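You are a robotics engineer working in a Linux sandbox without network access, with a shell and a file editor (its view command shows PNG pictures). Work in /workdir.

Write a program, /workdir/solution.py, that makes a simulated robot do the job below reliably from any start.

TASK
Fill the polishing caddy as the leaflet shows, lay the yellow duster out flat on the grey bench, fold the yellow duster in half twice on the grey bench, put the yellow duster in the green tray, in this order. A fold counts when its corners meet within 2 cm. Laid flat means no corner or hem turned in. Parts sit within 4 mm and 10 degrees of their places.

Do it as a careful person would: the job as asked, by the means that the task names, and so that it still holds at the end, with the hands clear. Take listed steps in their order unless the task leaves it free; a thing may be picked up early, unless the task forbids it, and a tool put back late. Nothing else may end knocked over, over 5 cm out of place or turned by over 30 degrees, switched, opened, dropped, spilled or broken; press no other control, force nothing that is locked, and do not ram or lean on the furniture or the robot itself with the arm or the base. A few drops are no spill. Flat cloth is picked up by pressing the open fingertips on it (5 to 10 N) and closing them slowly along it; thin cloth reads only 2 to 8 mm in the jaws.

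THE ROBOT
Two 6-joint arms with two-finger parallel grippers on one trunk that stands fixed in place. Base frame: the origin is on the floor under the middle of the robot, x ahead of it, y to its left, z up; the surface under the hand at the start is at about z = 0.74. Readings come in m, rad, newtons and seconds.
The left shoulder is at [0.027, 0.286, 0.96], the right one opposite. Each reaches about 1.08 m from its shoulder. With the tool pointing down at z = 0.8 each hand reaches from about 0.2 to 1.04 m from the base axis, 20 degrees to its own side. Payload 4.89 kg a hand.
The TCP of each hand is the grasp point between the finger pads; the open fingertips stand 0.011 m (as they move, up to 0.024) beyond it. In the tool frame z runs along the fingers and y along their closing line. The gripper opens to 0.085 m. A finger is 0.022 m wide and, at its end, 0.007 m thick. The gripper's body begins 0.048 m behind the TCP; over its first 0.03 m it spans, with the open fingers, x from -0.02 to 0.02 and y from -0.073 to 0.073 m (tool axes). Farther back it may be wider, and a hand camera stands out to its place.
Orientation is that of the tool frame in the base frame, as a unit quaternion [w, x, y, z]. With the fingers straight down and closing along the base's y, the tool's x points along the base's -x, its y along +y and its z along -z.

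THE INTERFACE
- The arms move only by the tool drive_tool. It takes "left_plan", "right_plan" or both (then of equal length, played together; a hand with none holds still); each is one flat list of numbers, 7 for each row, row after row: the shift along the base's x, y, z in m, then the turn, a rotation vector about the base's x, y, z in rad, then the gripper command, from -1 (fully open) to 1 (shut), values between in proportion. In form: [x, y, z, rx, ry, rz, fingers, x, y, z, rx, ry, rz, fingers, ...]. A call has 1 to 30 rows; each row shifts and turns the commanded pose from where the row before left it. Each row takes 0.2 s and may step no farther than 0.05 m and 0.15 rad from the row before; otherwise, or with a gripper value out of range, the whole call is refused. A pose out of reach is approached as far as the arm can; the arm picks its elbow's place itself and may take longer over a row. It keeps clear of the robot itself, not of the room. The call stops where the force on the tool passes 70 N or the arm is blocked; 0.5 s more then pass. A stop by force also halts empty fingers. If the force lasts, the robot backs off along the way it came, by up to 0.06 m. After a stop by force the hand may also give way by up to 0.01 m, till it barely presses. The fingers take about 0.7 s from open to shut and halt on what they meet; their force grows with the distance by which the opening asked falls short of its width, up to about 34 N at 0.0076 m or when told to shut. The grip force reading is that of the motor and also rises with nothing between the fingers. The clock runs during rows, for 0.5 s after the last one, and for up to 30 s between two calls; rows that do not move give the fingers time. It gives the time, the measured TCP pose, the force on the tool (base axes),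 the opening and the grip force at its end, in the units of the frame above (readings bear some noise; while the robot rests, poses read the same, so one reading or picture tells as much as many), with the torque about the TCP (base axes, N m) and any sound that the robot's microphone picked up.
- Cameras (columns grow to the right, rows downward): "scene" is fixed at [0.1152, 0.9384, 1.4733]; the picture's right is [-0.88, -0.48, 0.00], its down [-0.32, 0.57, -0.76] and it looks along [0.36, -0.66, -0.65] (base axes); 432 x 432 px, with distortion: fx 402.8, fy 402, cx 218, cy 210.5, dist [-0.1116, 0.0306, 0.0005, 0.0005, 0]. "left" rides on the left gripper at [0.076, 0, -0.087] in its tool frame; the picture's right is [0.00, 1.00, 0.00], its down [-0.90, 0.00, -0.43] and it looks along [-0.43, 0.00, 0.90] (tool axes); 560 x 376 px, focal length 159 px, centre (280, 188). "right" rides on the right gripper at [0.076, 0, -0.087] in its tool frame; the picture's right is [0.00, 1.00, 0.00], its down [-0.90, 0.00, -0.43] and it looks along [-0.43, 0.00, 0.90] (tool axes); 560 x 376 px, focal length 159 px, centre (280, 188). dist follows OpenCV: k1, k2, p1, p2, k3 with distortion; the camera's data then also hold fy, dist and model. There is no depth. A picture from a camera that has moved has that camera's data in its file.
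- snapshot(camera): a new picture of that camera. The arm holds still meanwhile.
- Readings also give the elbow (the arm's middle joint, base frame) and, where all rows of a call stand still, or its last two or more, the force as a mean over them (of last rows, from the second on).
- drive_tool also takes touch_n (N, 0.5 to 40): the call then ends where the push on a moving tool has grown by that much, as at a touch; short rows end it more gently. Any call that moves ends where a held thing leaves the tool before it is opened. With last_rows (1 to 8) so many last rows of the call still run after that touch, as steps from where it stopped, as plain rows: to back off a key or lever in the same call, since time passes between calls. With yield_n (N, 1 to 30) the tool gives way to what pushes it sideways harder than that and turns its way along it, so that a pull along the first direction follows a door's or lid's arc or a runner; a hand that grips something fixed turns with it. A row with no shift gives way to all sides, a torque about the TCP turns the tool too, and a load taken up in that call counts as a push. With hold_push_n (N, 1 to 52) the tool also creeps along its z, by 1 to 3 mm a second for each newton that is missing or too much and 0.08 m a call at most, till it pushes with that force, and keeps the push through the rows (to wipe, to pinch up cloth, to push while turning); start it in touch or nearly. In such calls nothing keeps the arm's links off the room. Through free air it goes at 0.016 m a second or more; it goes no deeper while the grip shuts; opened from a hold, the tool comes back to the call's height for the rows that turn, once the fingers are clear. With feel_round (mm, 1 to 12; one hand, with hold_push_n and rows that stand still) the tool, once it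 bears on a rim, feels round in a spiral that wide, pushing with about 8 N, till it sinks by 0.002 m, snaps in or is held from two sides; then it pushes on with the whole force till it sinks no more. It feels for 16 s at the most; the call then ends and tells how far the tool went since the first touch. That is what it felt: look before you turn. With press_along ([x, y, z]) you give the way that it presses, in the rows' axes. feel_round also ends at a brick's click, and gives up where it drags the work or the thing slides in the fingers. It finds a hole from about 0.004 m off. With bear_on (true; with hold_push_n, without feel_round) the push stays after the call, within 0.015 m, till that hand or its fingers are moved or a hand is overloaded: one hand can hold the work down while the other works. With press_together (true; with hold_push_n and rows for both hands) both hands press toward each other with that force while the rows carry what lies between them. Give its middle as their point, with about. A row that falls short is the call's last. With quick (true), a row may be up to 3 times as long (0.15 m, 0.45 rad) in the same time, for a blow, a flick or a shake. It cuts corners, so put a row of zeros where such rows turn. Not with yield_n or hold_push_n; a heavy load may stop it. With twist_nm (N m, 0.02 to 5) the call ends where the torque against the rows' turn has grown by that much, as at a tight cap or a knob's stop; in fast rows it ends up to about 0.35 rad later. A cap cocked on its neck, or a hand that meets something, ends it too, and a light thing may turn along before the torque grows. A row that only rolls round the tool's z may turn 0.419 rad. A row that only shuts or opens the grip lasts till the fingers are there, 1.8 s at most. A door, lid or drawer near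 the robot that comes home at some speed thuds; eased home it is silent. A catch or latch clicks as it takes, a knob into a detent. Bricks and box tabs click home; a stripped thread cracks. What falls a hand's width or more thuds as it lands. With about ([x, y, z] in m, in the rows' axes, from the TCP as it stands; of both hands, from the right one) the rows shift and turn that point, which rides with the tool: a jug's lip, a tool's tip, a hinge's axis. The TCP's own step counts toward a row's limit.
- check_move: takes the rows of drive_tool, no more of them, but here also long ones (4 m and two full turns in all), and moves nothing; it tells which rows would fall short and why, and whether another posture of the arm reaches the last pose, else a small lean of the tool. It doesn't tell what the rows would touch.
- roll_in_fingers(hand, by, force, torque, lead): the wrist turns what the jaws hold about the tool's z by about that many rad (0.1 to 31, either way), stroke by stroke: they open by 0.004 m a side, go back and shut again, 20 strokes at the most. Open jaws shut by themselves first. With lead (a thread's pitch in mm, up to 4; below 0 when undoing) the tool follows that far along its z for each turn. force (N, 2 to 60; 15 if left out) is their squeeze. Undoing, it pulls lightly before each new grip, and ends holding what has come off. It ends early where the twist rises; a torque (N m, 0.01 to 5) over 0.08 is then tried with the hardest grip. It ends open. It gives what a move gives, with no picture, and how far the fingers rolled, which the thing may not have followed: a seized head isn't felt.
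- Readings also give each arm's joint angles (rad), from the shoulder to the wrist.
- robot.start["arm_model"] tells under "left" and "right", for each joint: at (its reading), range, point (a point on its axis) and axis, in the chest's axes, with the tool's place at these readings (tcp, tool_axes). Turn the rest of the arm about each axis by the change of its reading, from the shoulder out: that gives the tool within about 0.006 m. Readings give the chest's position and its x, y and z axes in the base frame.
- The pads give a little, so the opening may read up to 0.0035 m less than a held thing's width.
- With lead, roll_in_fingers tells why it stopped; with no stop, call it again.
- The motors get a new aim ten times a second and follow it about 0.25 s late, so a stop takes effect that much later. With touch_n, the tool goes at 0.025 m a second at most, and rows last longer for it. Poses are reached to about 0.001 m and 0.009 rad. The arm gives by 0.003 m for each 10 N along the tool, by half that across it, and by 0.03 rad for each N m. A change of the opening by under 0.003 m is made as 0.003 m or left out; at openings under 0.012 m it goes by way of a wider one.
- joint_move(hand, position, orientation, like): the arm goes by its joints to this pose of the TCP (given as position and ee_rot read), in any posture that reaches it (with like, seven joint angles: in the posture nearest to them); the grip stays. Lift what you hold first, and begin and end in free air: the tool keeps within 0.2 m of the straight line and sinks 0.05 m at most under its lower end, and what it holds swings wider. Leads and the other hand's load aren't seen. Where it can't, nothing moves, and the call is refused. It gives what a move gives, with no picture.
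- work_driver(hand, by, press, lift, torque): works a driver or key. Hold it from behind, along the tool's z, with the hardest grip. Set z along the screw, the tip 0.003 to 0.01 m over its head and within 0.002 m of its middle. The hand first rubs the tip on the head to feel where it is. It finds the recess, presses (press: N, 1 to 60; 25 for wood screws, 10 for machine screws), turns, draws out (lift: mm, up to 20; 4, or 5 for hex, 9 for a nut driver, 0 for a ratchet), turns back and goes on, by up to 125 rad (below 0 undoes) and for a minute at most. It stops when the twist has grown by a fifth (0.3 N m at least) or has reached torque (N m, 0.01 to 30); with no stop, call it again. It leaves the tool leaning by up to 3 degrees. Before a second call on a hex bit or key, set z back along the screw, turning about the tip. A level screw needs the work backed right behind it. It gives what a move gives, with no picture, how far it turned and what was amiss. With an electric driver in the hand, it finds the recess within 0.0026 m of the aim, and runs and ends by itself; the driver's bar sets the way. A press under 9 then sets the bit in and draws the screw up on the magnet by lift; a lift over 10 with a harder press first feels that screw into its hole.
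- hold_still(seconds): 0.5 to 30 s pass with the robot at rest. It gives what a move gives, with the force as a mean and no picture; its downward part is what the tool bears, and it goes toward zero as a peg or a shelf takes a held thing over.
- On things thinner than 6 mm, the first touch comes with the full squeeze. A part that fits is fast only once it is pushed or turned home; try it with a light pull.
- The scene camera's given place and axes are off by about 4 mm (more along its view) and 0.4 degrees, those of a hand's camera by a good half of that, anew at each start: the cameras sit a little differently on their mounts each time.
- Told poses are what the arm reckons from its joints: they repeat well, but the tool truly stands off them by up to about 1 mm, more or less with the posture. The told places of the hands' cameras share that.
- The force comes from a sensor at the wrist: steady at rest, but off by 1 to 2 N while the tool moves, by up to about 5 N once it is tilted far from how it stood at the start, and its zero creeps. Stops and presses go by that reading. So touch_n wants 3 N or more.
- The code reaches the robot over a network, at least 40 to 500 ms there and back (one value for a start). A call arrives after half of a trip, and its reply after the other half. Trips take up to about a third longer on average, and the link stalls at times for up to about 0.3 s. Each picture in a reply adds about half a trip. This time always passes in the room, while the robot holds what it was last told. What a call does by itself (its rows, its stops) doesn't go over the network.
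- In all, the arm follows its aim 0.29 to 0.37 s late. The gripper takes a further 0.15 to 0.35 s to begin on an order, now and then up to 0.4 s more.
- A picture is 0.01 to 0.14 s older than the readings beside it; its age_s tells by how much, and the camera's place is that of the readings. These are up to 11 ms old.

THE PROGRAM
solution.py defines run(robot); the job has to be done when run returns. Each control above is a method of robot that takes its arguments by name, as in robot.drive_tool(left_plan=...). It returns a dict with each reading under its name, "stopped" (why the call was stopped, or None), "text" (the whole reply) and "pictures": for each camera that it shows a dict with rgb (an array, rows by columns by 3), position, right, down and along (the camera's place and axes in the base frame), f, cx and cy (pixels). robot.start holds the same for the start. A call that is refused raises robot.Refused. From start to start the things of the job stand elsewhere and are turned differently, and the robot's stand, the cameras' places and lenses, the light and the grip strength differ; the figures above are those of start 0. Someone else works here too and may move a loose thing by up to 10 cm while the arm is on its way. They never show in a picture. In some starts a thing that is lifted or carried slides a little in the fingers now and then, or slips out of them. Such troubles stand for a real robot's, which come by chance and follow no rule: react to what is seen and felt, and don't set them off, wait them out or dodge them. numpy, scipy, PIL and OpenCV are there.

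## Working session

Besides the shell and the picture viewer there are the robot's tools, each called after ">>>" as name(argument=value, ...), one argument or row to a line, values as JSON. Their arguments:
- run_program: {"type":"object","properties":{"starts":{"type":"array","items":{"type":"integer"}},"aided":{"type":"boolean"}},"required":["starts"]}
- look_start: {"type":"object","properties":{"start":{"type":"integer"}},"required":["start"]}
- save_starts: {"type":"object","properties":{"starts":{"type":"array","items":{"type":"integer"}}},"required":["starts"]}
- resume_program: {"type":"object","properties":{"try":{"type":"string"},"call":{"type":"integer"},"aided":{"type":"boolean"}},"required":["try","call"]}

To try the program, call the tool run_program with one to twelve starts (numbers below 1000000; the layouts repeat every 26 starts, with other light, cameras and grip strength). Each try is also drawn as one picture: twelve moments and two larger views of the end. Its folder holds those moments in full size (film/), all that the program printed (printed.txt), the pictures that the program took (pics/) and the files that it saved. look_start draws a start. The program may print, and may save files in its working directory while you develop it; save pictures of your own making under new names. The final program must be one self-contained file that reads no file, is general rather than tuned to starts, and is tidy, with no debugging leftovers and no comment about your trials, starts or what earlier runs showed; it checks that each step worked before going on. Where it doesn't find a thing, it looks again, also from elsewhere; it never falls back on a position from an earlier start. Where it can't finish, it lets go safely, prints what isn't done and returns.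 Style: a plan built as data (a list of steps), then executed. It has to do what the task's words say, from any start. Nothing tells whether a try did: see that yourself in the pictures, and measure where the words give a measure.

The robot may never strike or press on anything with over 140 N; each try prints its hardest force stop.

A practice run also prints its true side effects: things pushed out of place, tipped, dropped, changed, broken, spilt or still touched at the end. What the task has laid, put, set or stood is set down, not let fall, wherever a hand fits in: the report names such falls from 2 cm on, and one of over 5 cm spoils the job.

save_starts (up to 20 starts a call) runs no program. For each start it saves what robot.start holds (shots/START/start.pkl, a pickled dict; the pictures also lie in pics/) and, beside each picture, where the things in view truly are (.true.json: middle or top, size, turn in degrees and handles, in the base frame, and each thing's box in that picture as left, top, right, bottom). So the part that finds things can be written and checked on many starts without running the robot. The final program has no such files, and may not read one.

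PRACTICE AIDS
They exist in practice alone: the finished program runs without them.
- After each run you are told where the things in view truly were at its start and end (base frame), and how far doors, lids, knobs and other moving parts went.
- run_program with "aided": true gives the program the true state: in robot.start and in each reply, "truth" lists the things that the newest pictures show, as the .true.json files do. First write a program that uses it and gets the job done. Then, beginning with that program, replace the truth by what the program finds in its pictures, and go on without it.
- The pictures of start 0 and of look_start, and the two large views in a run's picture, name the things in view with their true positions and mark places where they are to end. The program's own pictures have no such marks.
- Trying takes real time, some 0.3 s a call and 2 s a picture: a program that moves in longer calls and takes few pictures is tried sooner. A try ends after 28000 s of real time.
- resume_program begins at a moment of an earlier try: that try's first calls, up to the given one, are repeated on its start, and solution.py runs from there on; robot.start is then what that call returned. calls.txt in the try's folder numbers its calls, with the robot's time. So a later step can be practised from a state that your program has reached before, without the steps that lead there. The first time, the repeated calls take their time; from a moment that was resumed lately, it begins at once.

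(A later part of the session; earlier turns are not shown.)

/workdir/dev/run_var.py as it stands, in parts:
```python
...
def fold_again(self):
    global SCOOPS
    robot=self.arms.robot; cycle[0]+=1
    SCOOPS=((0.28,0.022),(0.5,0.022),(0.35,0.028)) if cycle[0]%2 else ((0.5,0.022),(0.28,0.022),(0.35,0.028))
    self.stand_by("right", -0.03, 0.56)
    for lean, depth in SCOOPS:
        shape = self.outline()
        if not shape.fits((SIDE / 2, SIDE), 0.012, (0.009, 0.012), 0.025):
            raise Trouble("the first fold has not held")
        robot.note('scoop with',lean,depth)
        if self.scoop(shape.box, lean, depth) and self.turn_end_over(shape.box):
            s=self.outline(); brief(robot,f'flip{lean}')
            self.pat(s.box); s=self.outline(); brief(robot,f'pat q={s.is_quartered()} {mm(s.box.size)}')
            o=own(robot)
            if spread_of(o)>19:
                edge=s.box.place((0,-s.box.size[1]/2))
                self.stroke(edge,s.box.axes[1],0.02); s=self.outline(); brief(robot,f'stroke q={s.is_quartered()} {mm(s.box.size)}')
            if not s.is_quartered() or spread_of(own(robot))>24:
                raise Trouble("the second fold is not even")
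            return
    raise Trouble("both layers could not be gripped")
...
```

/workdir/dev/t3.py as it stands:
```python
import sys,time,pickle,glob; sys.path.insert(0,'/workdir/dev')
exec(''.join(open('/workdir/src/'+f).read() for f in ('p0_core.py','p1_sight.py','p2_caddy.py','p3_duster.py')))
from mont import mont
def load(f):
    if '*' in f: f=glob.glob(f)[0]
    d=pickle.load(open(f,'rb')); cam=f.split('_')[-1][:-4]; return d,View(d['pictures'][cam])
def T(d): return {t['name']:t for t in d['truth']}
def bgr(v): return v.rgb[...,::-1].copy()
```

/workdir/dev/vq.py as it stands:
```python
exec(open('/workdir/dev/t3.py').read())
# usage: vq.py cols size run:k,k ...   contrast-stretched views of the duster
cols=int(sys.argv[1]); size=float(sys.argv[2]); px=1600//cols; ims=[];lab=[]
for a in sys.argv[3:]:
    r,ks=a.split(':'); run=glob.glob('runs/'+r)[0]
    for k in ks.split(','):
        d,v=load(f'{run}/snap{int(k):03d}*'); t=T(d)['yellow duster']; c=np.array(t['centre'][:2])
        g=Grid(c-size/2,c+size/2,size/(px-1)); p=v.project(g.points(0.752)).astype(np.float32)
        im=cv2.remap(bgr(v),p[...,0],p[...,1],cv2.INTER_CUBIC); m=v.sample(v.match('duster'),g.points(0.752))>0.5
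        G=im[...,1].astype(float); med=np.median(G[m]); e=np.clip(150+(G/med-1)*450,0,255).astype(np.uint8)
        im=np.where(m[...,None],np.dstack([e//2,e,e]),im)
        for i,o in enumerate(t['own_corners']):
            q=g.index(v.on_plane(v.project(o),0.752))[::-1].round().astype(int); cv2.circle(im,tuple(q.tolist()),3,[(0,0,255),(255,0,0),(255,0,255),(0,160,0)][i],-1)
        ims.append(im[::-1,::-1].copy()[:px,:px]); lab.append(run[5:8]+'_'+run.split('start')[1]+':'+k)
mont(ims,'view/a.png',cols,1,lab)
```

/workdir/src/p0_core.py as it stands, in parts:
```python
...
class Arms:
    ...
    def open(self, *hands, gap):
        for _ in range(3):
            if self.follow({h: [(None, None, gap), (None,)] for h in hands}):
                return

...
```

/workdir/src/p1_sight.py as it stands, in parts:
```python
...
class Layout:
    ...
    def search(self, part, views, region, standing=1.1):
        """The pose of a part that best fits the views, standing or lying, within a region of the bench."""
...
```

>>> run_program(
  starts=[29,52,53,54,56,57,58,59,60,61,62,63],
  aided=true,
)

```text
start 29: the program ran to its end; ended at 1378 s after 679 calls; force stops 0; side effects: duster tray was pushed out of place; duster is still touched; picture: runs/082_start29/film.png
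truly, at the start (base frame, m): green wax tin middle [0.444, -0.25, 0.767], turned -169.0 degrees; steel wool roll middle [0.576, 0.061, 0.761], turned 3.0 degrees; red touch-up pot middle [0.461, -0.063, 0.769], turned -92.0 degrees; cream touch-up pot middle [0.549, -0.262, 0.769], turned -126.0 degrees; blue polish bottle middle [0.543, -0.068, 0.797], turned -35.0 degrees; orange oil bottle middle [0.524, -0.164, 0.795], turned -107.0 degrees; round dusting brush middle [0.56, -0.21, 0.801], turned -90.0 degrees; yellow duster middle [0.573, 0.225, 0.762], its own corners [[0.638, 0.226, 0.741], [0.653, 0.144, 0.741], [0.524, 0.271, 0.761], [0.57, 0.318, 0.741]], 21% lying open; grey bench top [0.795, 0.2, 0.74], turned -90.0 degrees; duster tray top [0.61, 0.525, 0.744], turned -77.0 degrees; polishing caddy middle [0.69, -0.13, 0.761], turned -90.0 degrees; caddy board middle [0.605, -0.13, 0.751], turned -90.0 degrees; caddy leaflet middle [0.945, 0.168, 0.873], turned -94.0 degrees
truly, at the end (base frame, m): green wax tin middle [0.665, -0.05, 0.773], turned -168.0 degrees; steel wool roll middle [0.666, -0.116, 0.779], turned -171.0 degrees; red touch-up pot middle [0.665, -0.171, 0.775], turned -130.0 degrees; cream touch-up pot middle [0.666, -0.219, 0.775], turned -126.0 degrees; blue polish bottle middle [0.728, -0.075, 0.803], turned -29.0 degrees; orange oil bottle middle [0.728, -0.141, 0.801], turned -79.0 degrees; round dusting brush middle [0.728, -0.198, 0.807], turned -90.0 degrees; yellow duster middle [0.506, 0.211, 0.749], its own corners [[0.577, 0.358, 0.751], [0.52, 0.297, 0.744], [0.515, 0.063, 0.747], [0.567, 0.062, 0.753]], 45% lying open; grey bench top [0.795, 0.2, 0.74], turned -90.0 degrees; duster tray top [0.543, 0.552, 0.744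], turned -90.0 degrees; green tray middle [0.543, 0.552, 0.751], turned -90.0 degrees; caddy board middle [0.605, -0.13, 0.751], turned -90.0 degrees; polishing caddy middle [0.69, -0.13, 0.761], turned -90.0 degrees; caddy leaflet middle [0.945, 0.168, 0.873], turned -94.0 degrees
polish bottle: stopped in row 2 (right hand): the held thing left the tool; the commanded pose is now the measured one; trying again
caddy t 397 real 638
lay the duster flat: the other hand is in the way
smooth_corners t 872 [314, 315, 316, 318]
fold_once t 906 [3, 4]
flip0.5 t 934 61
pat q=False [163, 166] t 945 62
stroke q=False [162, 166] t 955 62
fold_again FAILED t 955 62
fold the duster a second time: the second fold is not even
lay the duster flat: the other hand is in the way
CAP dev cap
end t 1378 real 4203

start 52: the program ran to its end; ended at 1376 s after 667 calls; force stops 0; side effects: none; picture: runs/082_start52/film.png
truly, at the start (base frame, m): green wax tin middle [0.573, -0.024, 0.767], turned 94.0 degrees; steel wool roll middle [0.454, -0.105, 0.773], turned 47.0 degrees; red touch-up pot middle [0.496, -0.189, 0.769], turned -54.0 degrees; cream touch-up pot middle [0.58, -0.095, 0.769], turned -169.0 degrees; blue polish bottle middle [0.522, -0.119, 0.797], turned -61.0 degrees; orange oil bottle middle [0.592, -0.148, 0.795], turned -45.0 degrees; round dusting brush middle [0.56, -0.21, 0.801], turned -90.0 degrees; yellow duster middle [0.647, 0.205, 0.757], its own corners [[0.722, 0.246, 0.741], [0.747, 0.159, 0.746], [0.585, 0.23, 0.742], [0.57, 0.266, 0.741]], 26% lying open; grey bench top [0.795, 0.2, 0.74], turned -90.0 degrees; duster tray top [0.566, 0.535, 0.744], turned -76.0 degrees; caddy board middle [0.605, -0.13, 0.751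], turned -90.0 degrees; caddy leaflet middle [0.952, 0.099, 0.873], turned -87.0 degrees; polishing caddy middle [0.69, -0.13, 0.761], turned -90.0 degrees
truly, at the end (base frame, m): green wax tin middle [0.666, -0.051, 0.773], turned 49.0 degrees; steel wool roll middle [0.666, -0.117, 0.779], turned 2.0 degrees; red touch-up pot middle [0.665, -0.172, 0.775], turned -76.0 degrees; cream touch-up pot middle [0.665, -0.22, 0.775], turned -139.0 degrees; blue polish bottle middle [0.727, -0.075, 0.803], turned -61.0 degrees; orange oil bottle middle [0.728, -0.142, 0.801], turned -37.0 degrees; round dusting brush middle [0.728, -0.198, 0.807], turned -90.0 degrees; yellow duster middle [0.536, 0.195, 0.743], its own corners [[0.607, 0.353, 0.763], [0.6, 0.346, 0.747], [0.606, 0.035, 0.743], [0.608, 0.042, 0.747]], 51% lying open; grey bench top [0.795, 0.2, 0.74], turned -90.0 degrees; duster tray top [0.545, 0.548, 0.744], turned -90.0 degrees; green tray middle [0.545, 0.548, 0.751], turned -90.0 degrees; caddy board middle [0.605, -0.13, 0.751], turned -90.0 degrees; polishing caddy middle [0.69, -0.13, 0.761], turned -90.0 degrees
caddy t 327 real 549
smooth_corners t 664 [308, 313, 314, 316]
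fold_once t 698 [6, 13]
fold_again FAILED t 739 [5, 25]
fold the duster a second time: the first fold has not held
smooth_corners t 884 [311, 314, 316, 316]
fold_once t 921 [2, 5]
flip0.5 t 947 20
pat q=False [164, 176] t 956 21
stroke q=False [162, 172] t 967 21
fold_again FAILED t 967 21
fold the duster a second time: the second fold is not even
smooth_corners t 1344 [308, 310, 310, 315]
CAP dev cap
end t 1376 real 4324

start 53: the program ran to its end; ended at 1249 s after 583 calls; force stops 0; side effects: duster is still touched; picture: runs/082_start53/film.png
truly, at the start (base frame, m): green wax tin middle [0.544, -0.029, 0.767], turned 176.0 degrees; steel wool roll middle [0.498, -0.155, 0.773], turned 41.0 degrees; red touch-up pot middle [0.495, -0.223, 0.769], turned 45.0 degrees; cream touch-up pot middle [0.56, -0.245, 0.769], turned 127.0 degrees; blue polish bottle middle [0.61, -0.05, 0.797], turned -90.0 degrees; orange oil bottle middle [0.581, -0.167, 0.795], turned -157.0 degrees; round dusting brush middle [0.61, -0.21, 0.801], turned -90.0 degrees; yellow duster middle [0.641, 0.199, 0.758], its own corners [[0.705, 0.241, 0.741], [0.737, 0.153, 0.741], [0.605, 0.224, 0.758], [0.604, 0.304, 0.741]], 26% lying open; grey bench top [0.845, 0.2, 0.74], turned -90.0 degrees; duster tray top [0.616, 0.511, 0.744], turned -101.0 degrees; caddy board middle [0.655, -0.13, 0.751], turned -90.0 degrees; polishing caddy middle [0.74, -0.13, 0.761], turned -90.0 degrees; caddy leaflet middle [0.89, 0.311, 0.873], turned -93.0 degrees; green tray middle [0.616, 0.511, 0.751], turned -101.0 degrees
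truly, at the end (base frame, m): green wax tin middle [0.714, -0.05, 0.773], turned 146.0 degrees; steel wool roll middle [0.715, -0.117, 0.779], turned 26.0 degrees; red touch-up pot middle [0.714, -0.171, 0.775], turned 45.0 degrees; cream touch-up pot middle [0.716, -0.218, 0.775], turned 141.0 degrees; blue polish bottle middle [0.777, -0.075, 0.803], turned -90.0 degrees; orange oil bottle middle [0.777, -0.142, 0.801], turned -134.0 degrees; round dusting brush middle [0.777, -0.198, 0.807], turned -90.0 degrees; yellow duster middle [0.573, 0.117, 1.164], its own corners [[0.59, 0.132, 1.094], [0.603, 0.154, 1.056], [0.603, 0.079, 1.249], [0.616, 0.105, 1.198]], 10% lying open; duster tray top [0.594, 0.55, 0.744], turned -90.0 degrees; caddy board middle [0.655, -0.13, 0.751], turned -90.0 degrees; polishing caddy middle [0.74, -0.13, 0.761], turned -90.0 degrees
caddy t 332 real 506
smooth_corners t 855 [310, 311, 315, 316]
fold_once t 890 [3, 13]
flip0.5 t 918 21
pat q=True [162, 163] t 928 21
stroke q=True [161, 169] t 940 27
fold_again FAILED t 940 27
fold the duster a second time: the second fold is not even
lay the duster flat: the other hand is in the way
CAP dev cap
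end t 1249 real 4213

start 54: the program ran to its end; ended at 1451 s after 641 calls; force stops 0; side effects: duster tray was pushed out of place; duster is still touched; picture: runs/082_start54/film.png
truly, at the start (base frame, m): green wax tin middle [0.556, 0.123, 0.764], turned 70.0 degrees; steel wool roll middle [0.441, 0.028, 0.773], turned 34.0 degrees; red touch-up pot middle [0.591, 0.05, 0.769], turned -8.0 degrees; cream touch-up pot middle [0.455, -0.215, 0.756], turned 175.0 degrees; blue polish bottle middle [0.55, -0.034, 0.797], turned 145.0 degrees; orange oil bottle middle [0.487, 0.096, 0.795], turned -93.0 degrees; round dusting brush middle [0.56, -0.11, 0.801], turned -90.0 degrees; yellow duster middle [0.631, 0.275, 0.762], its own corners [[0.69, 0.296, 0.741], [0.714, 0.21, 0.746], [0.639, 0.305, 0.793], [0.623, 0.344, 0.741]], 20% lying open; grey bench top [0.795, 0.3, 0.74], turned -90.0 degrees; duster tray top [0.584, 0.593, 0.744], turned -104.0 degrees; polishing caddy middle [0.69, -0.03, 0.761], turned -90.0 degrees; caddy board middle [0.605, -0.03, 0.751], turned -90.0 degrees
truly, at the end (base frame, m): green wax tin middle [0.675, 0.05, 0.773], turned 93.0 degrees; steel wool roll middle [0.671, -0.018, 0.779], turned 31.0 degrees; red touch-up pot middle [0.668, -0.072, 0.775], turned 35.0 degrees; cream touch-up pot middle [0.666, -0.118, 0.775], turned -107.0 degrees; blue polish bottle middle [0.735, 0.022, 0.803], turned 146.0 degrees; orange oil bottle middle [0.731, -0.044, 0.801], turned -69.0 degrees; round dusting brush middle [0.729, -0.101, 0.807], turned -93.0 degrees; yellow duster middle [0.482, 0.304, 0.756], its own corners [[0.581, 0.24, 0.748], [0.494, 0.322, 0.767], [0.484, 0.332,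 0.764], [0.472, 0.192, 0.741]], 26% lying open; grey bench top [0.795, 0.3, 0.74], turned -90.0 degrees; duster tray top [0.546, 0.649, 0.744], turned -90.0 degrees; caddy board middle [0.605, -0.03, 0.751], turned -90.0 degrees; polishing caddy middle [0.694, -0.031, 0.761], turned -93.0 degrees; caddy leaflet middle [0.978, 0.196, 0.873], turned -79.0 degrees
caddy t 475 real 755
smooth_corners t 742 [310, 316, 317, 318]
fold_once t 778 [4, 5]
flip0.28 t 808 39
pat q=False [164, 181] t 818 38
stroke q=True [167, 168] t 830 41
fold_again FAILED t 830 41
fold the duster a second time: the second fold is not even
smooth_corners t 1084 [312, 315, 316, 319]
fold_once t 1120 [5, 5]
flip0.5 t 1148 26
pat q=False [166, 178] t 1159 27
stroke q=False [166, 172] t 1171 27
fold_again FAILED t 1171 27
fold the duster a second time: the second fold is not even
lay the duster flat: the other hand is in the way
CAP dev cap
end t 1451 real 4204

start 56: the program ran to its end; ended at 1374 s after 826 calls; force stops 0; side effects: duster tray was pushed out of place; duster is still touched; picture: runs/082_start56/film.png
truly, at the start (base frame, m): green wax tin middle [0.611, -0.143, 0.767], turned 6.0 degrees; steel wool roll middle [0.503, -0.134, 0.773], turned -166.0 degrees; red touch-up pot middle [0.598, -0.258, 0.769], turned 28.0 degrees; cream touch-up pot middle [0.617, -0.049, 0.769], turned -131.0 degrees; blue polish bottle middle [0.592, 0.084, 0.759], turned 177.0 degrees; orange oil bottle middle [0.542, -0.219, 0.795], turned -95.0 degrees; round dusting brush middle [0.61, -0.21, 0.801], turned -90.0 degrees; yellow duster middle [0.686, 0.21, 0.764], its own corners [[0.732, 0.261, 0.741], [0.779, 0.183, 0.741], [0.656, 0.24, 0.795], [0.644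, 0.314, 0.741]], 20% lying open; grey bench top [0.845, 0.2, 0.74], turned -90.0 degrees; duster tray top [0.658, 0.437, 0.744], turned -92.0 degrees; caddy board middle [0.655, -0.13, 0.751], turned -90.0 degrees; polishing caddy middle [0.74, -0.13, 0.761], turned -90.0 degrees; green tray middle [0.658, 0.437, 0.751], turned -92.0 degrees
truly, at the end (base frame, m): green wax tin middle [0.716, -0.05, 0.773], turned 35.0 degrees; steel wool roll middle [0.715, -0.118, 0.779], turned -168.0 degrees; red touch-up pot middle [0.716, -0.172, 0.775], turned 28.0 degrees; cream touch-up pot middle [0.716, -0.221, 0.775], turned -131.0 degrees; blue polish bottle middle [0.778, -0.076, 0.803], turned 171.0 degrees; orange oil bottle middle [0.777, -0.142, 0.801], turned -72.0 degrees; round dusting brush middle [0.778, -0.198, 0.807], turned -89.0 degrees; yellow duster middle [0.612, 0.191, 0.759], its own corners [[0.728, 0.221, 0.769], [0.58, 0.208, 0.741], [0.672, 0.284, 0.757], [0.608, 0.185, 0.777]], 22% lying open; grey bench top [0.845, 0.2, 0.74], turned -90.0 degrees; duster tray top [0.594, 0.55, 0.744], turned -90.0 degrees; caddy board middle [0.656, -0.131, 0.751], turned -90.0 degrees; caddy leaflet middle [1.022, 0.157, 0.873], turned -89.0 degrees; polishing caddy middle [0.741, -0.131, 0.761], turned -90.0 degrees; green tray middle [0.594, 0.55, 0.751], turned -90.0 degrees
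steel wool: stopped in row 2 (right hand): the held thing left the tool; the commanded pose is now the measured one; trying again
caddy t 401 real 776
smooth_corners t 690 [310, 314, 316, 317]
fold_once t 727 [4, 7]
fold_again FAILED t 775 [2, 27]
fold the duster a second time: both layers could not be gripped
smooth_corners t 1122 [313, 314, 316, 317]
fold_once t 1159 [5, 5]
flip0.28 t 1208 52
pat q=False [166, 162] t 1217 52
stroke q=False [166, 178] t 1227 56
fold_again FAILED t 1227 56
fold the duster a second time: the second fold is not even
lay the duster flat: the other hand is in the way
CAP dev cap
end t 1374 real 4229

start 57: the program ran to its end; ended at 1620 s after 742 calls; force stops 0; side effects: duster tray was pushed out of place; picture: runs/082_start57/film.png
truly, at the start (base frame, m): green wax tin middle [0.477, -0.035, 0.767], turned -90.0 degrees; steel wool roll middle [0.444, -0.116, 0.773], turned -113.0 degrees; red touch-up pot middle [0.538, -0.088, 0.769], turned 163.0 degrees; cream touch-up pot middle [0.406, -0.255, 0.756], turned 90.0 degrees; blue polish bottle middle [0.552, 0.008, 0.797], turned -25.0 degrees; orange oil bottle middle [0.535, -0.146, 0.795], turned 163.0 degrees; round dusting brush middle [0.56, -0.21, 0.801], turned -90.0 degrees; yellow duster middle [0.655, 0.232, 0.762], its own corners [[0.731, 0.273, 0.748], [0.727, 0.164, 0.741], [0.647, 0.268, 0.791], [0.64, 0.346, 0.743]], 19% lying open; grey bench top [0.795, 0.2, 0.74], turned -90.0 degrees; duster tray top [0.622, 0.469, 0.744], turned -66.0 degrees; caddy leaflet middle [0.955, 0.099, 0.873], turned -74.0 degrees; green tray middle [0.622, 0.469, 0.751], turned -66.0 degrees; polishing caddy middle [0.69, -0.13, 0.761], turned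 -90.0 degrees; caddy board middle [0.605, -0.13, 0.751], turned -90.0 degrees
truly, at the end (base frame, m): green wax tin middle [0.666, -0.051, 0.773], turned -83.0 degrees; steel wool roll middle [0.666, -0.12, 0.779], turned -114.0 degrees; red touch-up pot middle [0.666, -0.175, 0.775], turned 162.0 degrees; cream touch-up pot middle [0.665, -0.222, 0.775], turned 30.0 degrees; blue polish bottle middle [0.728, -0.077, 0.803], turned -26.0 degrees; orange oil bottle middle [0.728, -0.144, 0.801], turned -175.0 degrees; round dusting brush middle [0.728, -0.2, 0.807], turned -91.0 degrees; yellow duster middle [0.579, 0.178, 0.742], its own corners [[0.434, 0.011, 0.741], [0.72, 0.059, 0.741], [0.726, 0.345, 0.741], [0.419, 0.314, 0.754]], 99% lying open; grey bench top [0.795, 0.2, 0.74], turned -90.0 degrees; duster tray top [0.544, 0.55, 0.744], turned -90.0 degrees; caddy board middle [0.605, -0.131, 0.751], turned -90.0 degrees; polishing caddy middle [0.691, -0.132, 0.761], turned -90.0 degrees; green tray middle [0.544, 0.55, 0.751], turned -90.0 degrees
caddy t 455 real 683
smooth_corners t 737 [311, 313, 315, 316]
fold_once t 772 [3, 4]
flip0.5 t 800 114
pat q=False [161, 185] t 811 117
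stroke q=False [161, 188] t 823 119
fold_again FAILED t 823 119
fold the duster a second time: the second fold is not even
smooth_corners t 1326 [305, 311, 311, 312]
fold_once FAILED t 1365 [3, 51]
fold the duster once: the first fold is not even
CAP dev cap
end t 1620 real 4203

start 58: the program ran to its end; ended at 1475 s after 832 calls; force stops 0; side effects: duster tray was pushed out of place; duster is still touched; picture: runs/082_start58/film.png
truly, at the start (base frame, m): green wax tin middle [0.506, -0.071, 0.767], turned -118.0 degrees; steel wool roll middle [0.443, -0.241, 0.773], turned 127.0 degrees; red touch-up pot middle [0.541, -0.15, 0.769], turned -50.0 degrees; cream touch-up pot middle [0.585, -0.06, 0.769], turned 23.0 degrees; blue polish bottle middle [0.575, 0.077, 0.759], turned -180.0 degrees; orange oil bottle middle [0.512, -0.316, 0.754], turned -180.0 degrees; round dusting brush middle [0.56, -0.21, 0.801], turned -90.0 degrees; yellow duster middle [0.561, 0.222, 0.762], its own corners [[0.615, 0.234, 0.741], [0.65, 0.168, 0.741], [0.584, 0.238, 0.786], [0.543, 0.298, 0.741]], 20% lying open; grey bench top [0.795, 0.2, 0.74], turned -90.0 degrees; duster tray top [0.617, 0.517, 0.744], turned -125.0 degrees; caddy board middle [0.605, -0.13, 0.751], turned -90.0 degrees; polishing caddy middle [0.69, -0.13, 0.761], turned -90.0 degrees; caddy leaflet middle [0.912, 0.23, 0.873], turned -94.0 degrees
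truly, at the end (base frame, m): green wax tin middle [0.665, -0.05, 0.773], turned -118.0 degrees; steel wool roll middle [0.665, -0.117, 0.779], turned 127.0 degrees; red touch-up pot middle [0.665, -0.171, 0.775], turned -50.0 degrees; cream touch-up pot middle [0.665, -0.219, 0.775], turned 52.0 degrees; blue polish bottle middle [0.727, -0.074, 0.803], turned -116.0 degrees; orange oil bottle middle [0.728, -0.141, 0.801], turned 176.0 degrees; round dusting brush middle [0.727, -0.198, 0.807], turned -90.0 degrees; yellow duster middle [0.543, 0.187, 0.745], its own corners [[0.595, 0.035, 0.746], [0.588, 0.335, 0.743], [0.605, 0.335, 0.741], [0.594, 0.04, 0.743]], 46% lying open; grey bench top [0.795, 0.2, 0.74], turned -90.0 degrees; duster tray top [0.544, 0.551, 0.744], turned -90.0 degrees; caddy board middle [0.605, -0.13, 0.751], turned -90.0 degrees; polishing caddy middle [0.69, -0.13, 0.761], turned -90.0 degrees; green tray middle [0.544, 0.551, 0.751], turned -90.0 degrees; caddy leaflet middle [0.912, 0.23, 0.873], turned -94.0 degrees
caddy t 344 real 557
smooth_corners t 854 [314, 316, 316, 316]
fold_once t 885 [3, 4]
fold_again FAILED t 903 [3, 6]
fold the duster a second time: the first fold has not held
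smooth_corners t 1030 [311, 314, 317, 317]
fold_once t 1060 [2, 4]
fold_again FAILED t 1078 [2, 5]
fold the duster a second time: the first fold has not held
smooth_corners t 1211 [312, 314, 318, 318]
fold_once t 1242 [3, 5]
fold_again FAILED t 1260 [3, 4]
fold the duster a second time: the first fold has not held
smooth_corners t 1389 [311, 314, 317, 317]
fold_once t 1423 [4, 5]
fold_again FAILED t 1441 [4, 6]
fold the duster a second time: the first fold has not held
CAP dev cap
end t 1475 real 4216

start 59: the program ran to its end; ended at 1280 s after 676 calls; force stops 0; side effects: duster tray was pushed out of place; picture: runs/082_start59/film.png
truly, at the start (base frame, m): green wax tin middle [0.477, -0.035, 0.767], turned -90.0 degrees; steel wool roll middle [0.441, -0.164, 0.773], turned -25.0 degrees; red touch-up pot middle [0.505, -0.184, 0.769], turned 127.0 degrees; cream touch-up pot middle [0.509, -0.244, 0.769], turned -94.0 degrees; blue polish bottle middle [0.54, -0.031, 0.797], turned 6.0 degrees; orange oil bottle middle [0.596, -0.126, 0.795], turned -176.0 degrees; round dusting brush middle [0.56, -0.21, 0.801], turned -90.0 degrees; yellow duster middle [0.657, 0.194, 0.764], its own corners [[0.693, 0.245, 0.741], [0.755, 0.183, 0.741], [0.636, 0.222, 0.801], [0.613, 0.283, 0.741]], 19% lying open; grey bench top [0.795, 0.2, 0.74], turned -90.0 degrees; duster tray top [0.664, 0.533, 0.744], turned -73.0 degrees; caddy board middle [0.605, -0.13, 0.751], turned -90.0 degrees; polishing caddy middle [0.69, -0.13, 0.761], turned -90.0 degrees; caddy leaflet middle [0.922, 0.084, 0.873], turned -88.0 degrees; green tray middle [0.664, 0.533, 0.751], turned -73.0 degrees
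truly, at the end (base frame, m): green wax tin middle [0.666, -0.05, 0.773], turned -91.0 degrees; steel wool roll middle [0.665, -0.117, 0.779], turned -76.0 degrees; red touch-up pot middle [0.666, -0.172, 0.775], turned 104.0 degrees; cream touch-up pot middle [0.666, -0.218, 0.775], turned -79.0 degrees; blue polish bottle middle [0.728, -0.075, 0.803], turned 7.0 degrees; orange oil bottle middle [0.728, -0.142, 0.801], turned -116.0 degrees; round dusting brush middle [0.728, -0.198, 0.807], turned -90.0 degrees; yellow duster middle [0.54, 0.17, 0.741], its own corners [[0.698, 0.012, 0.741], [0.699, 0.326, 0.741], [0.383, 0.328, 0.734], [0.405, 0.028, 0.763]], 100% lying open; grey bench top [0.795, 0.2, 0.74], turned -90.0 degrees; caddy board middle [0.605, -0.13, 0.751], turned -90.0 degrees; polishing caddy middle [0.69, -0.13, 0.761], turned -90.0 degrees
wax tin: the fingers did not close on it; trying again
caddy t 332 real 535
smooth_corners t 556 [314, 315, 318, 319]
fold_once t 587 [4, 5]
flip0.35 t 641 21
pat q=True [165, 159] t 650 22
stroke q=False [164, 162] t 658 19
fold_again FAILED t 658 19
fold the duster a second time: the second fold is not even
CAP dev cap
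end t 1280 real 4209

start 60: the program ran to its end; ended at 1317 s after 570 calls; force stops 0; side effects: duster is still touched; picture: runs/082_start60/film.png
truly, at the start (base frame, m): green wax tin middle [0.561, 0.056, 0.767], turned 87.0 degrees; steel wool roll middle [0.551, -0.071, 0.773], turned -58.0 degrees; red touch-up pot middle [0.527, -0.132, 0.769], turned -90.0 degrees; cream touch-up pot middle [0.527, -0.194, 0.769], turned -90.0 degrees; blue polish bottle middle [0.539, -0.288, 0.759], turned 178.0 degrees; orange oil bottle middle [0.642, 0.029, 0.795], turned 127.0 degrees; round dusting brush middle [0.61, -0.16, 0.801], turned -90.0 degrees; yellow duster middle [0.686, 0.301, 0.762], its own corners [[0.732, 0.334, 0.741], [0.777, 0.275, 0.742], [0.67, 0.329, 0.798], [0.616, 0.374, 0.746]], 19% lying open; grey bench top [0.845, 0.25, 0.74], turned -90.0 degrees; duster tray top [0.633, 0.598, 0.744], turned -95.0 degrees; caddy leaflet middle [0.932, 0.304, 0.873], turned -106.0 degrees; caddy board middle [0.655, -0.08, 0.751], turned -90.0 degrees; polishing caddy middle [0.74, -0.08, 0.761], turned -90.0 degrees; green tray middle [0.633, 0.598, 0.751], turned -95.0 degrees
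truly, at the end (base frame, m): green wax tin middle [0.715, 0.0, 0.773], turned 80.0 degrees; steel wool roll middle [0.715, -0.068, 0.779], turned -59.0 degrees; red touch-up pot middle [0.715, -0.122, 0.775], turned -105.0 degrees; cream touch-up pot middle [0.715, -0.17, 0.775], turned -83.0 degrees; blue polish bottle middle [0.777, -0.025, 0.803], turned -130.0 degrees; orange oil bottle middle [0.778, -0.092, 0.801], turned 151.0 degrees; round dusting brush middle [0.777, -0.148, 0.807], turned -90.0 degrees; yellow duster middle [0.535, 0.254, 0.75], its own corners [[0.573, 0.205, 0.741], [0.533, 0.141, 0.77], [0.538, 0.347, 0.742], [0.654, 0.384, 0.755]], 47% lying open; grey bench top [0.845, 0.25, 0.74], turned -90.0 degrees; duster tray top [0.595, 0.6, 0.744], turned -90.0 degrees; caddy board middle [0.655, -0.08, 0.751], turned -90.0 degrees; polishing caddy middle [0.74, -0.08, 0.761], turned -90.0 degrees
caddy t 411 real 641
smooth_corners t 675 [313, 316, 317, 317]
fold_once t 713 [3, 4]
flip0.28 t 745 22
pat q=True [164, 168] t 756 22
stroke q=False [164, 175] t 770 31
fold_again FAILED t 770 31
fold the duster a second time: the second fold is not even
lay the duster flat: the other hand is in the way
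CAP dev cap
end t 1316 real 4220

start 61: the program ran to its end; ended at 1196 s after 559 calls; force stops 0; side effects: duster tray was pushed out of place; duster is still touched; picture: runs/082_start61/film.png
truly, at the start (base frame, m): green wax tin middle [0.477, 0.015, 0.767], turned -90.0 degrees; steel wool roll middle [0.546, -0.021, 0.773], turned 90.0 degrees; red touch-up pot middle [0.454, -0.113, 0.769], turned 162.0 degrees; cream touch-up pot middle [0.484, -0.26, 0.756], turned -180.0 degrees; blue polish bottle middle [0.564, 0.042, 0.797], turned 67.0 degrees; orange oil bottle middle [0.476, -0.056, 0.795], turned 110.0 degrees; round dusting brush middle [0.56, -0.16, 0.801], turned -90.0 degrees; yellow duster middle [0.622, 0.275, 0.761], its own corners [[0.677, 0.326, 0.741], [0.721, 0.237, 0.741], [0.62, 0.3, 0.795], [0.588, 0.359, 0.76]], 20% lying open; grey bench top [0.795, 0.25, 0.74], turned -90.0 degrees; duster tray top [0.56, 0.468, 0.744], turned -83.0 degrees; caddy leaflet middle [0.859, 0.32, 0.873], turned -87.0 degrees; polishing caddy middle [0.69, -0.08, 0.761], turned -90.0 degrees; caddy board middle [0.605, -0.08, 0.751], turned -90.0 degrees; green tray middle [0.56, 0.468, 0.751], turned -83.0 degrees
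truly, at the end (base frame, m): green wax tin middle [0.664, 0.001, 0.773], turned -68.0 degrees; steel wool roll middle [0.665, -0.067, 0.779], turned 90.0 degrees; red touch-up pot middle [0.665, -0.121, 0.775], turned 162.0 degrees; cream touch-up pot middle [0.665, -0.169, 0.775], turned 54.0 degrees; blue polish bottle middle [0.727, -0.025, 0.803], turned 67.0 degrees; orange oil bottle middle [0.727, -0.091, 0.801], turned 133.0 degrees; round dusting brush middle [0.727, -0.148, 0.807], turned -90.0 degrees; yellow duster middle [0.462, 0.235, 0.753], its own corners [[0.508, 0.211, 0.746], [0.483, 0.054, 0.753], [0.581, 0.255, 0.741], [0.492, 0.404, 0.75]], 32% lying open; grey bench top [0.795, 0.25, 0.74], turned -90.0 degrees; duster tray top [0.544, 0.598, 0.744], turned -90.0 degrees; caddy board middle [0.605, -0.08, 0.751], turned -90.0 degrees; green tray middle [0.544, 0.598, 0.751], turned -90.0 degrees; polishing caddy middle [0.69, -0.08, 0.761], turned -90.0 degrees; caddy leaflet middle [0.859, 0.32, 0.873], turned -87.0 degrees
caddy t 365 real 604
smooth_corners t 618 [315, 315, 316, 317]
fold_once t 651 [3, 4]
fold_again FAILED t 698 [5, 10]
fold the duster a second time: the first fold has not held
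CAP dev cap
end t 1196 real 4230

start 62: the program ran to its end; ended at 1374 s after 659 calls; force stops 0; side effects: duster tray was pushed out of place; duster is still touched; picture: runs/082_start62/film.png
truly, at the start (base frame, m): green wax tin middle [0.482, 0.089, 0.765], turned 102.0 degrees; steel wool roll middle [0.552, -0.037, 0.773], turned -155.0 degrees; red touch-up pot middle [0.642, -0.16, 0.769], turned 169.0 degrees; cream touch-up pot middle [0.553, -0.145, 0.769], turned -126.0 degrees; blue polish bottle middle [0.61, 0.05, 0.797], turned -90.0 degrees; orange oil bottle middle [0.637, -0.008, 0.795], turned 125.0 degrees; round dusting brush middle [0.61, -0.11, 0.801], turned -90.0 degrees; yellow duster middle [0.667, 0.32, 0.763], its own corners [[0.718, 0.352, 0.741], [0.752, 0.27, 0.741], [0.701, 0.326, 0.791], [0.64, 0.415, 0.757]], 20% lying open; grey bench top [0.845, 0.3, 0.74], turned -90.0 degrees; duster tray top [0.64, 0.504, 0.744], turned -85.0 degrees; caddy board middle [0.655, -0.03, 0.751], turned -90.0 degrees; caddy leaflet middle [0.937, 0.364, 0.873], turned -105.0 degrees; green tray middle [0.64, 0.504, 0.751], turned -85.0 degrees; polishing caddy middle [0.74, -0.03, 0.761], turned -90.0 degrees
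truly, at the end (base frame, m): green wax tin middle [0.715, 0.051, 0.773], turned 129.0 degrees; steel wool roll middle [0.714, -0.017, 0.779], turned -139.0 degrees; red touch-up pot middle [0.715, -0.072, 0.775], turned 170.0 degrees; cream touch-up pot middle [0.715, -0.119, 0.775], turned -117.0 degrees; blue polish bottle middle [0.776, 0.025, 0.803], turned -94.0 degrees; orange oil bottle middle [0.776, -0.043, 0.801], turned 147.0 degrees; round dusting brush middle [0.778, -0.099, 0.807], turned -90.0 degrees; yellow duster middle [0.533, 0.436, 0.753], its own corners [[0.603, 0.394, 0.741], [0.504, 0.425, 0.766], [0.537, 0.337, 0.743], [0.494, 0.412, 0.743]], 22% lying open; grey bench top [0.845, 0.3, 0.74], turned -90.0 degrees; duster tray top [0.594, 0.649, 0.744], turned -90.0 degrees; green tray middle [0.594, 0.649, 0.751], turned -90.0 degrees; caddy board middle [0.655, -0.03, 0.751], turned -90.0 degrees; polishing caddy middle [0.74, -0.03, 0.761], turned -90.0 degrees; caddy leaflet middle [0.937, 0.364, 0.873], turned -105.0 degrees
wax tin: stopped in row 3 (right hand): the held thing left the tool; the commanded pose is now the measured one; trying again
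polish bottle: stopped in row 2 (right hand): the held thing left the tool; the commanded pose is now the measured one; trying again
caddy t 427 real 721
lay the duster flat: the corners could not be pinched
smooth_corners FAILED t 1028 [300, 301, 307, 314]
smooth the duster's corners: the left hand fell short of its aim
fold_once t 1083 [2, 21]
flip0.28 t 1111 54
pat q=False [162, 146] t 1120 43
stroke q=False [161, 162] t 1130 38
fold_again FAILED t 1130 38
fold the duster a second time: the second fold is not even
lay the duster flat: the other hand is in the way
lay the duster flat: the duster slipped out of the fingers
CAP dev cap
end t 1374 real 4290

start 63: the program ran to its end; ended at 1169 s after 586 calls; force stops 0; side effects: duster tray was pushed out of place; duster is still touched; picture: runs/082_start63/film.png
truly, at the start (base frame, m): green wax tin middle [0.564, -0.113, 0.767], turned 115.0 degrees; steel wool roll middle [0.527, -0.213, 0.773], turned -90.0 degrees; red touch-up pot middle [0.505, -0.281, 0.769], turned 140.0 degrees; cream touch-up pot middle [0.5, -0.404, 0.756], turned -1.0 degrees; blue polish bottle middle [0.635, -0.171, 0.797], turned -71.0 degrees; orange oil bottle middle [0.572, -0.361, 0.795], turned 58.0 degrees; round dusting brush middle [0.61, -0.31, 0.801], turned -90.0 degrees; yellow duster middle [0.645, 0.101, 0.762], its own corners [[0.706, 0.128, 0.744], [0.728, 0.044, 0.742], [0.65, 0.128, 0.789], [0.571, 0.176, 0.746]], 20% lying open; grey bench top [0.845, 0.1, 0.74], turned -90.0 degrees; duster tray top [0.655, 0.464, 0.744], turned -92.0 degrees; caddy leaflet middle [0.986, 0.111, 0.873], turned -104.0 degrees; green tray middle [0.655, 0.464, 0.751], turned -92.0 degrees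; caddy board middle [0.655, -0.23, 0.751], turned -90.0 degrees; polishing caddy middle [0.74, -0.23, 0.761], turned -90.0 degrees
truly, at the end (base frame, m): green wax tin middle [0.714, -0.15, 0.773], turned 85.0 degrees; steel wool roll middle [0.714, -0.218, 0.779], turned -90.0 degrees; red touch-up pot middle [0.714, -0.272, 0.775], turned 140.0 degrees; cream touch-up pot middle [0.714, -0.319, 0.775], turned 28.0 degrees; blue polish bottle middle [0.777, -0.175, 0.803], turned -71.0 degrees; orange oil bottle middle [0.776, -0.242, 0.801], turned 80.0 degrees; round dusting brush middle [0.776, -0.298, 0.807], turned -105.0 degrees; yellow duster middle [0.616, 0.009, 1.121], its own corners [[0.642, 0.006, 0.99], [0.64, -0.01, 0.954], [0.59, -0.003, 1.114], [0.617, -0.036, 1.188]], 12% lying open; grey bench top [0.845, 0.1, 0.74], turned -90.0 degrees; duster tray top [0.595, 0.451, 0.744], turned -90.0 degrees; caddy board middle [0.655, -0.23, 0.751], turned -90.0 degrees; polishing caddy middle [0.74, -0.23, 0.761], turned -90.0 degrees
caddy t 327 real 578
lay the duster flat: the other hand is in the way
CAP dev cap
end t 1169 real 4201
```

```bash
cd /workdir; for r in runs/082_*; do echo $r; grep -h "< scoop\|scoop with\|= flip\|< turn_end" $r/log.txt | cut -c1-150 | sed 's/^ *//' | tr '\n' ';' | sed 's/scoop with/\n  /g'; echo; done; python - <<'E'
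import glob,re
L=[]
for r in sorted(glob.glob('/workdir/runs/082_*')):
    last=None;ks=[]
    for l in open(r+'/log.txt'):
        m=re.search(r' snap(\d+)',l)
        if m: last=int(m.group(1))
        if '= flip' in l: ks.append(last)
    if ks: L.append(f"'{r.split('/')[-1]}:{','.join(map(str,ks))}'")
open('/tmp/args','w').write(' '.join(L))
E
eval python dev/vq.py 5 0.25 $(cat /tmp/args)
```

```text
runs/082_start29

   0.5 0.022;< scoop True 0.0028 0.0848;< turn_end_over True;= flip0.5 0.26 0.777 [3, 15, 18, 53, 55, 61] [[0, -13, -5], [-1, -10, -6], [0, 42, 2], [1, -19, 9]];
runs/082_start52

   0.28 0.022;< scoop False 0.0405 0.0847;
   0.5 0.022;< scoop False 0.0394 0.0847;
   0.5 0.022;< scoop True 0.0027 0.0853;< turn_end_over True;= flip0.5 0.27 0.766 [2, 7, 8, 16, 19, 20] [[2, 2, 3], [-2, -13, 3], [1, 5, -3], [0, 6, -4]];
runs/082_start53

   0.5 0.022;< scoop True 0.0029 0.0848;< turn_end_over True;= flip0.5 0.27 0.762 [6, 7, 12, 15, 17, 21] [[3, 4, -5], [-3, -3, 3], [-4, -9, 3], [5, 9, -1]];
runs/082_start54

   0.28 0.022;< scoop True 0.0039 0.085;< turn_end_over True;= flip0.28 0.28 0.762 [5, 14, 26, 28, 38, 39] [[-3, -22, 4], [5, 16, -1], [3, 14, -5], [-7, -9, 0]];
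   0.5 0.022;< scoop True 0.0031 0.0846;< turn_end_over True;= flip0.5 0.27 0.764 [5, 20, 22, 24, 24, 26] [[-4, -16, -2], [5, 8, -4], [3, 6, -8], [-6, 3, 12]];
runs/082_start56

   0.28 0.022;< scoop False 0.04 0.0853;
   0.5 0.022;< scoop False 0.0405 0.0853;
   0.35 0.028;< scoop False 0.0395 0.0853;
   0.5 0.022;< scoop True 0.0027 0.0853;< turn_end_over False;
   0.28 0.022;< scoop True 0.004 0.0853;< turn_end_over True;= flip0.28 0.25 0.78 [11, 39, 46, 47, 48, 52] [[8, -12, -16], [12, 19, 21], [-32, -4, 6], [11, -2, -12]];
runs/082_start57

   0.5 0.022;< scoop True 0.0024 0.0853;< turn_end_over True;= flip0.5 0.27 0.773 [3, 37, 37, 100, 100, 114] [[8, -22, -9], [10, -22, -7], [-15, -34, 18], [-2, 77, -2]];
runs/082_start58

   0.28 0.022;< scoop False 0.0397 0.0853;
   0.5 0.022;< scoop False 0.0403 0.0853;
   0.28 0.022;< scoop False 0.0403 0.0853;
   0.5 0.022;< scoop False 0.0403 0.0853;
runs/082_start59

   0.5 0.022;< scoop False 0.0408 0.0852;
   0.28 0.022;< scoop False 0.0399 0.0852;
   0.35 0.028;< scoop True 0.0033 0.0852;< turn_end_over True;= flip0.35 0.26 0.763 [6, 12, 14, 18, 21, 21] [[-14, -4, 0], [7, -1, 1], [4, -4, -3], [2, 10, 0]];
runs/082_start60

   0.28 0.022;< scoop True 0.0031 0.0848;< turn_end_over True;= flip0.28 0.27 0.763 [2, 10, 11, 12, 21, 22] [[1, 7, -1], [-1, -2, 2], [-4, -13, -1], [3, 8, 0]];
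runs/082_start61

   0.5 0.022;< scoop False 0.04 0.0848;
   0.28 0.022;< scoop True 0.0023 0.0848;< turn_end_over False;
runs/082_start62

   0.28 0.022;< scoop True 0.004 0.0853;< turn_end_over True;= flip0.28 0.24 0.792 [2, 28, 29, 35, 53, 54] [[9, -10, -14], [-7, 11, -3], [-10, 8, 32], [8, -9, -16]];
runs/082_start63
```

View /workdir/view/a.png

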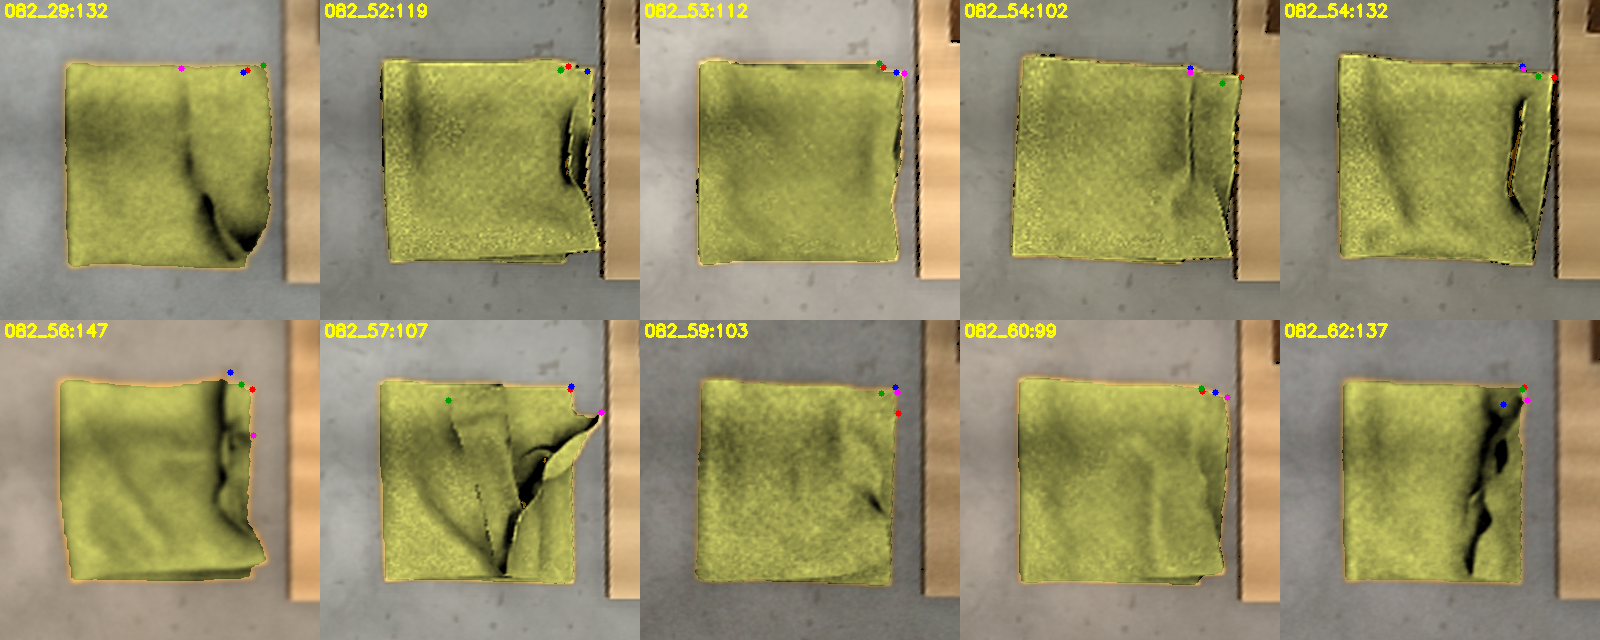

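```bash
cd /workdir; ls -d runs/06[0-9]* runs/070* | tr '\n' ' '; python - <<'E'
import glob,re
L=[]
for r in sorted(glob.glob('/workdir/runs/06[0-9]_*')+glob.glob('/workdir/runs/070_*')):
    last=None;ks=[];inside=False
    try: f=open(r+'/log.txt')
    except: continue
    for l in f:
        m=re.search(r' snap(\d+)',l)
        if m: last=int(m.group(1))
        if '= fold_again' in l: ks.append(last); print(r[-12:],l.strip()[:140])
    if ks: L.append(f"'{r.split('/')[-1]}:{','.join(map(str,ks))}'")
open('/tmp/args','w').write(' '.join(L))
E
eval python dev/vq.py 6 0.25 $(cat /tmp/args)
```

```text
runs/060_start11 runs/061_start11 runs/062_start11 runs/063_start11 runs/064_start11 runs/065_start26 runs/065_start32 runs/065_start35 runs/065_start37 runs/065_start39 runs/065_start41 runs/065_start43 runs/065_start45 runs/065_start47 runs/065_start48 runs/065_start49 runs/065_start51 runs/066_start11 runs/067_start11 runs/068_start11 runs/069_start11 runs/070_start11 /065_start32 = fold_again FAILED 0.25 0.776 [6, 6, 7, 20, 20, 23] [[1, 5, 1], [-5, 2, 2], [7, -14, -2], [-4, 6, -2]]
/065_start32 = fold_again 0.28 0.767 [11, 14, 19, 27, 28, 34] [[17, -4, -2], [8, 6, -4], [-9, 3, 3], [-16, -5, 4]]
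/065_start35 = fold_again 0.26 0.768 [5, 10, 10, 11, 14, 17] [[2, -5, 0], [-4, 2, 4], [7, 4, -5], [-7, -2, 2]]
/065_start35 = fold_again 0.27 0.767 [6, 11, 13, 13, 14, 15] [[5, 5, -4], [-2, -3, -3], [1, -7, 0], [-3, 6, 7]]
/065_start37 = fold_again 0.26 0.767 [2, 9, 10, 10, 11, 11] [[0, -4, 0], [-4, 5, 3], [5, 4, -1], [-1, -5, -1]]
/065_start39 = fold_again 0.27 0.756 [3, 5, 5, 9, 9, 10] [[0, -4, 0], [0, -2, 2], [4, 5, -2], [-3, 0, -1]]
/065_start41 = fold_again 0.25 0.778 [5, 16, 16, 26, 28, 41] [[19, 14, -2], [-16, -7, 3], [-2, -1, 0], [-1, -6, -2]]
/065_start45 = fold_again 0.26 0.766 [3, 7, 8, 9, 16, 17] [[-1, -7, 1], [0, 1, 0], [2, 9, -3], [-2, -5, 3]]
/065_start48 = fold_again 0.26 0.767 [3, 8, 8, 9, 17, 17] [[-2, -6, 1], [0, 1, -1], [5, 9, -2], [-4, -5, 3]]
/065_start49 = fold_again 0.24 0.777 [5, 27, 32, 41, 41, 43] [[-18, -8, 6], [-4, 29, -3], [13, -11, -3], [8, -10, -2]]
/065_start51 = fold_again FAILED 0.29 0.789 [20, 116, 121, 128, 133, 147] [[-57, 68, -6], [-42, -78, 7], [57, 11, 3], [43, 0, -6]]
```

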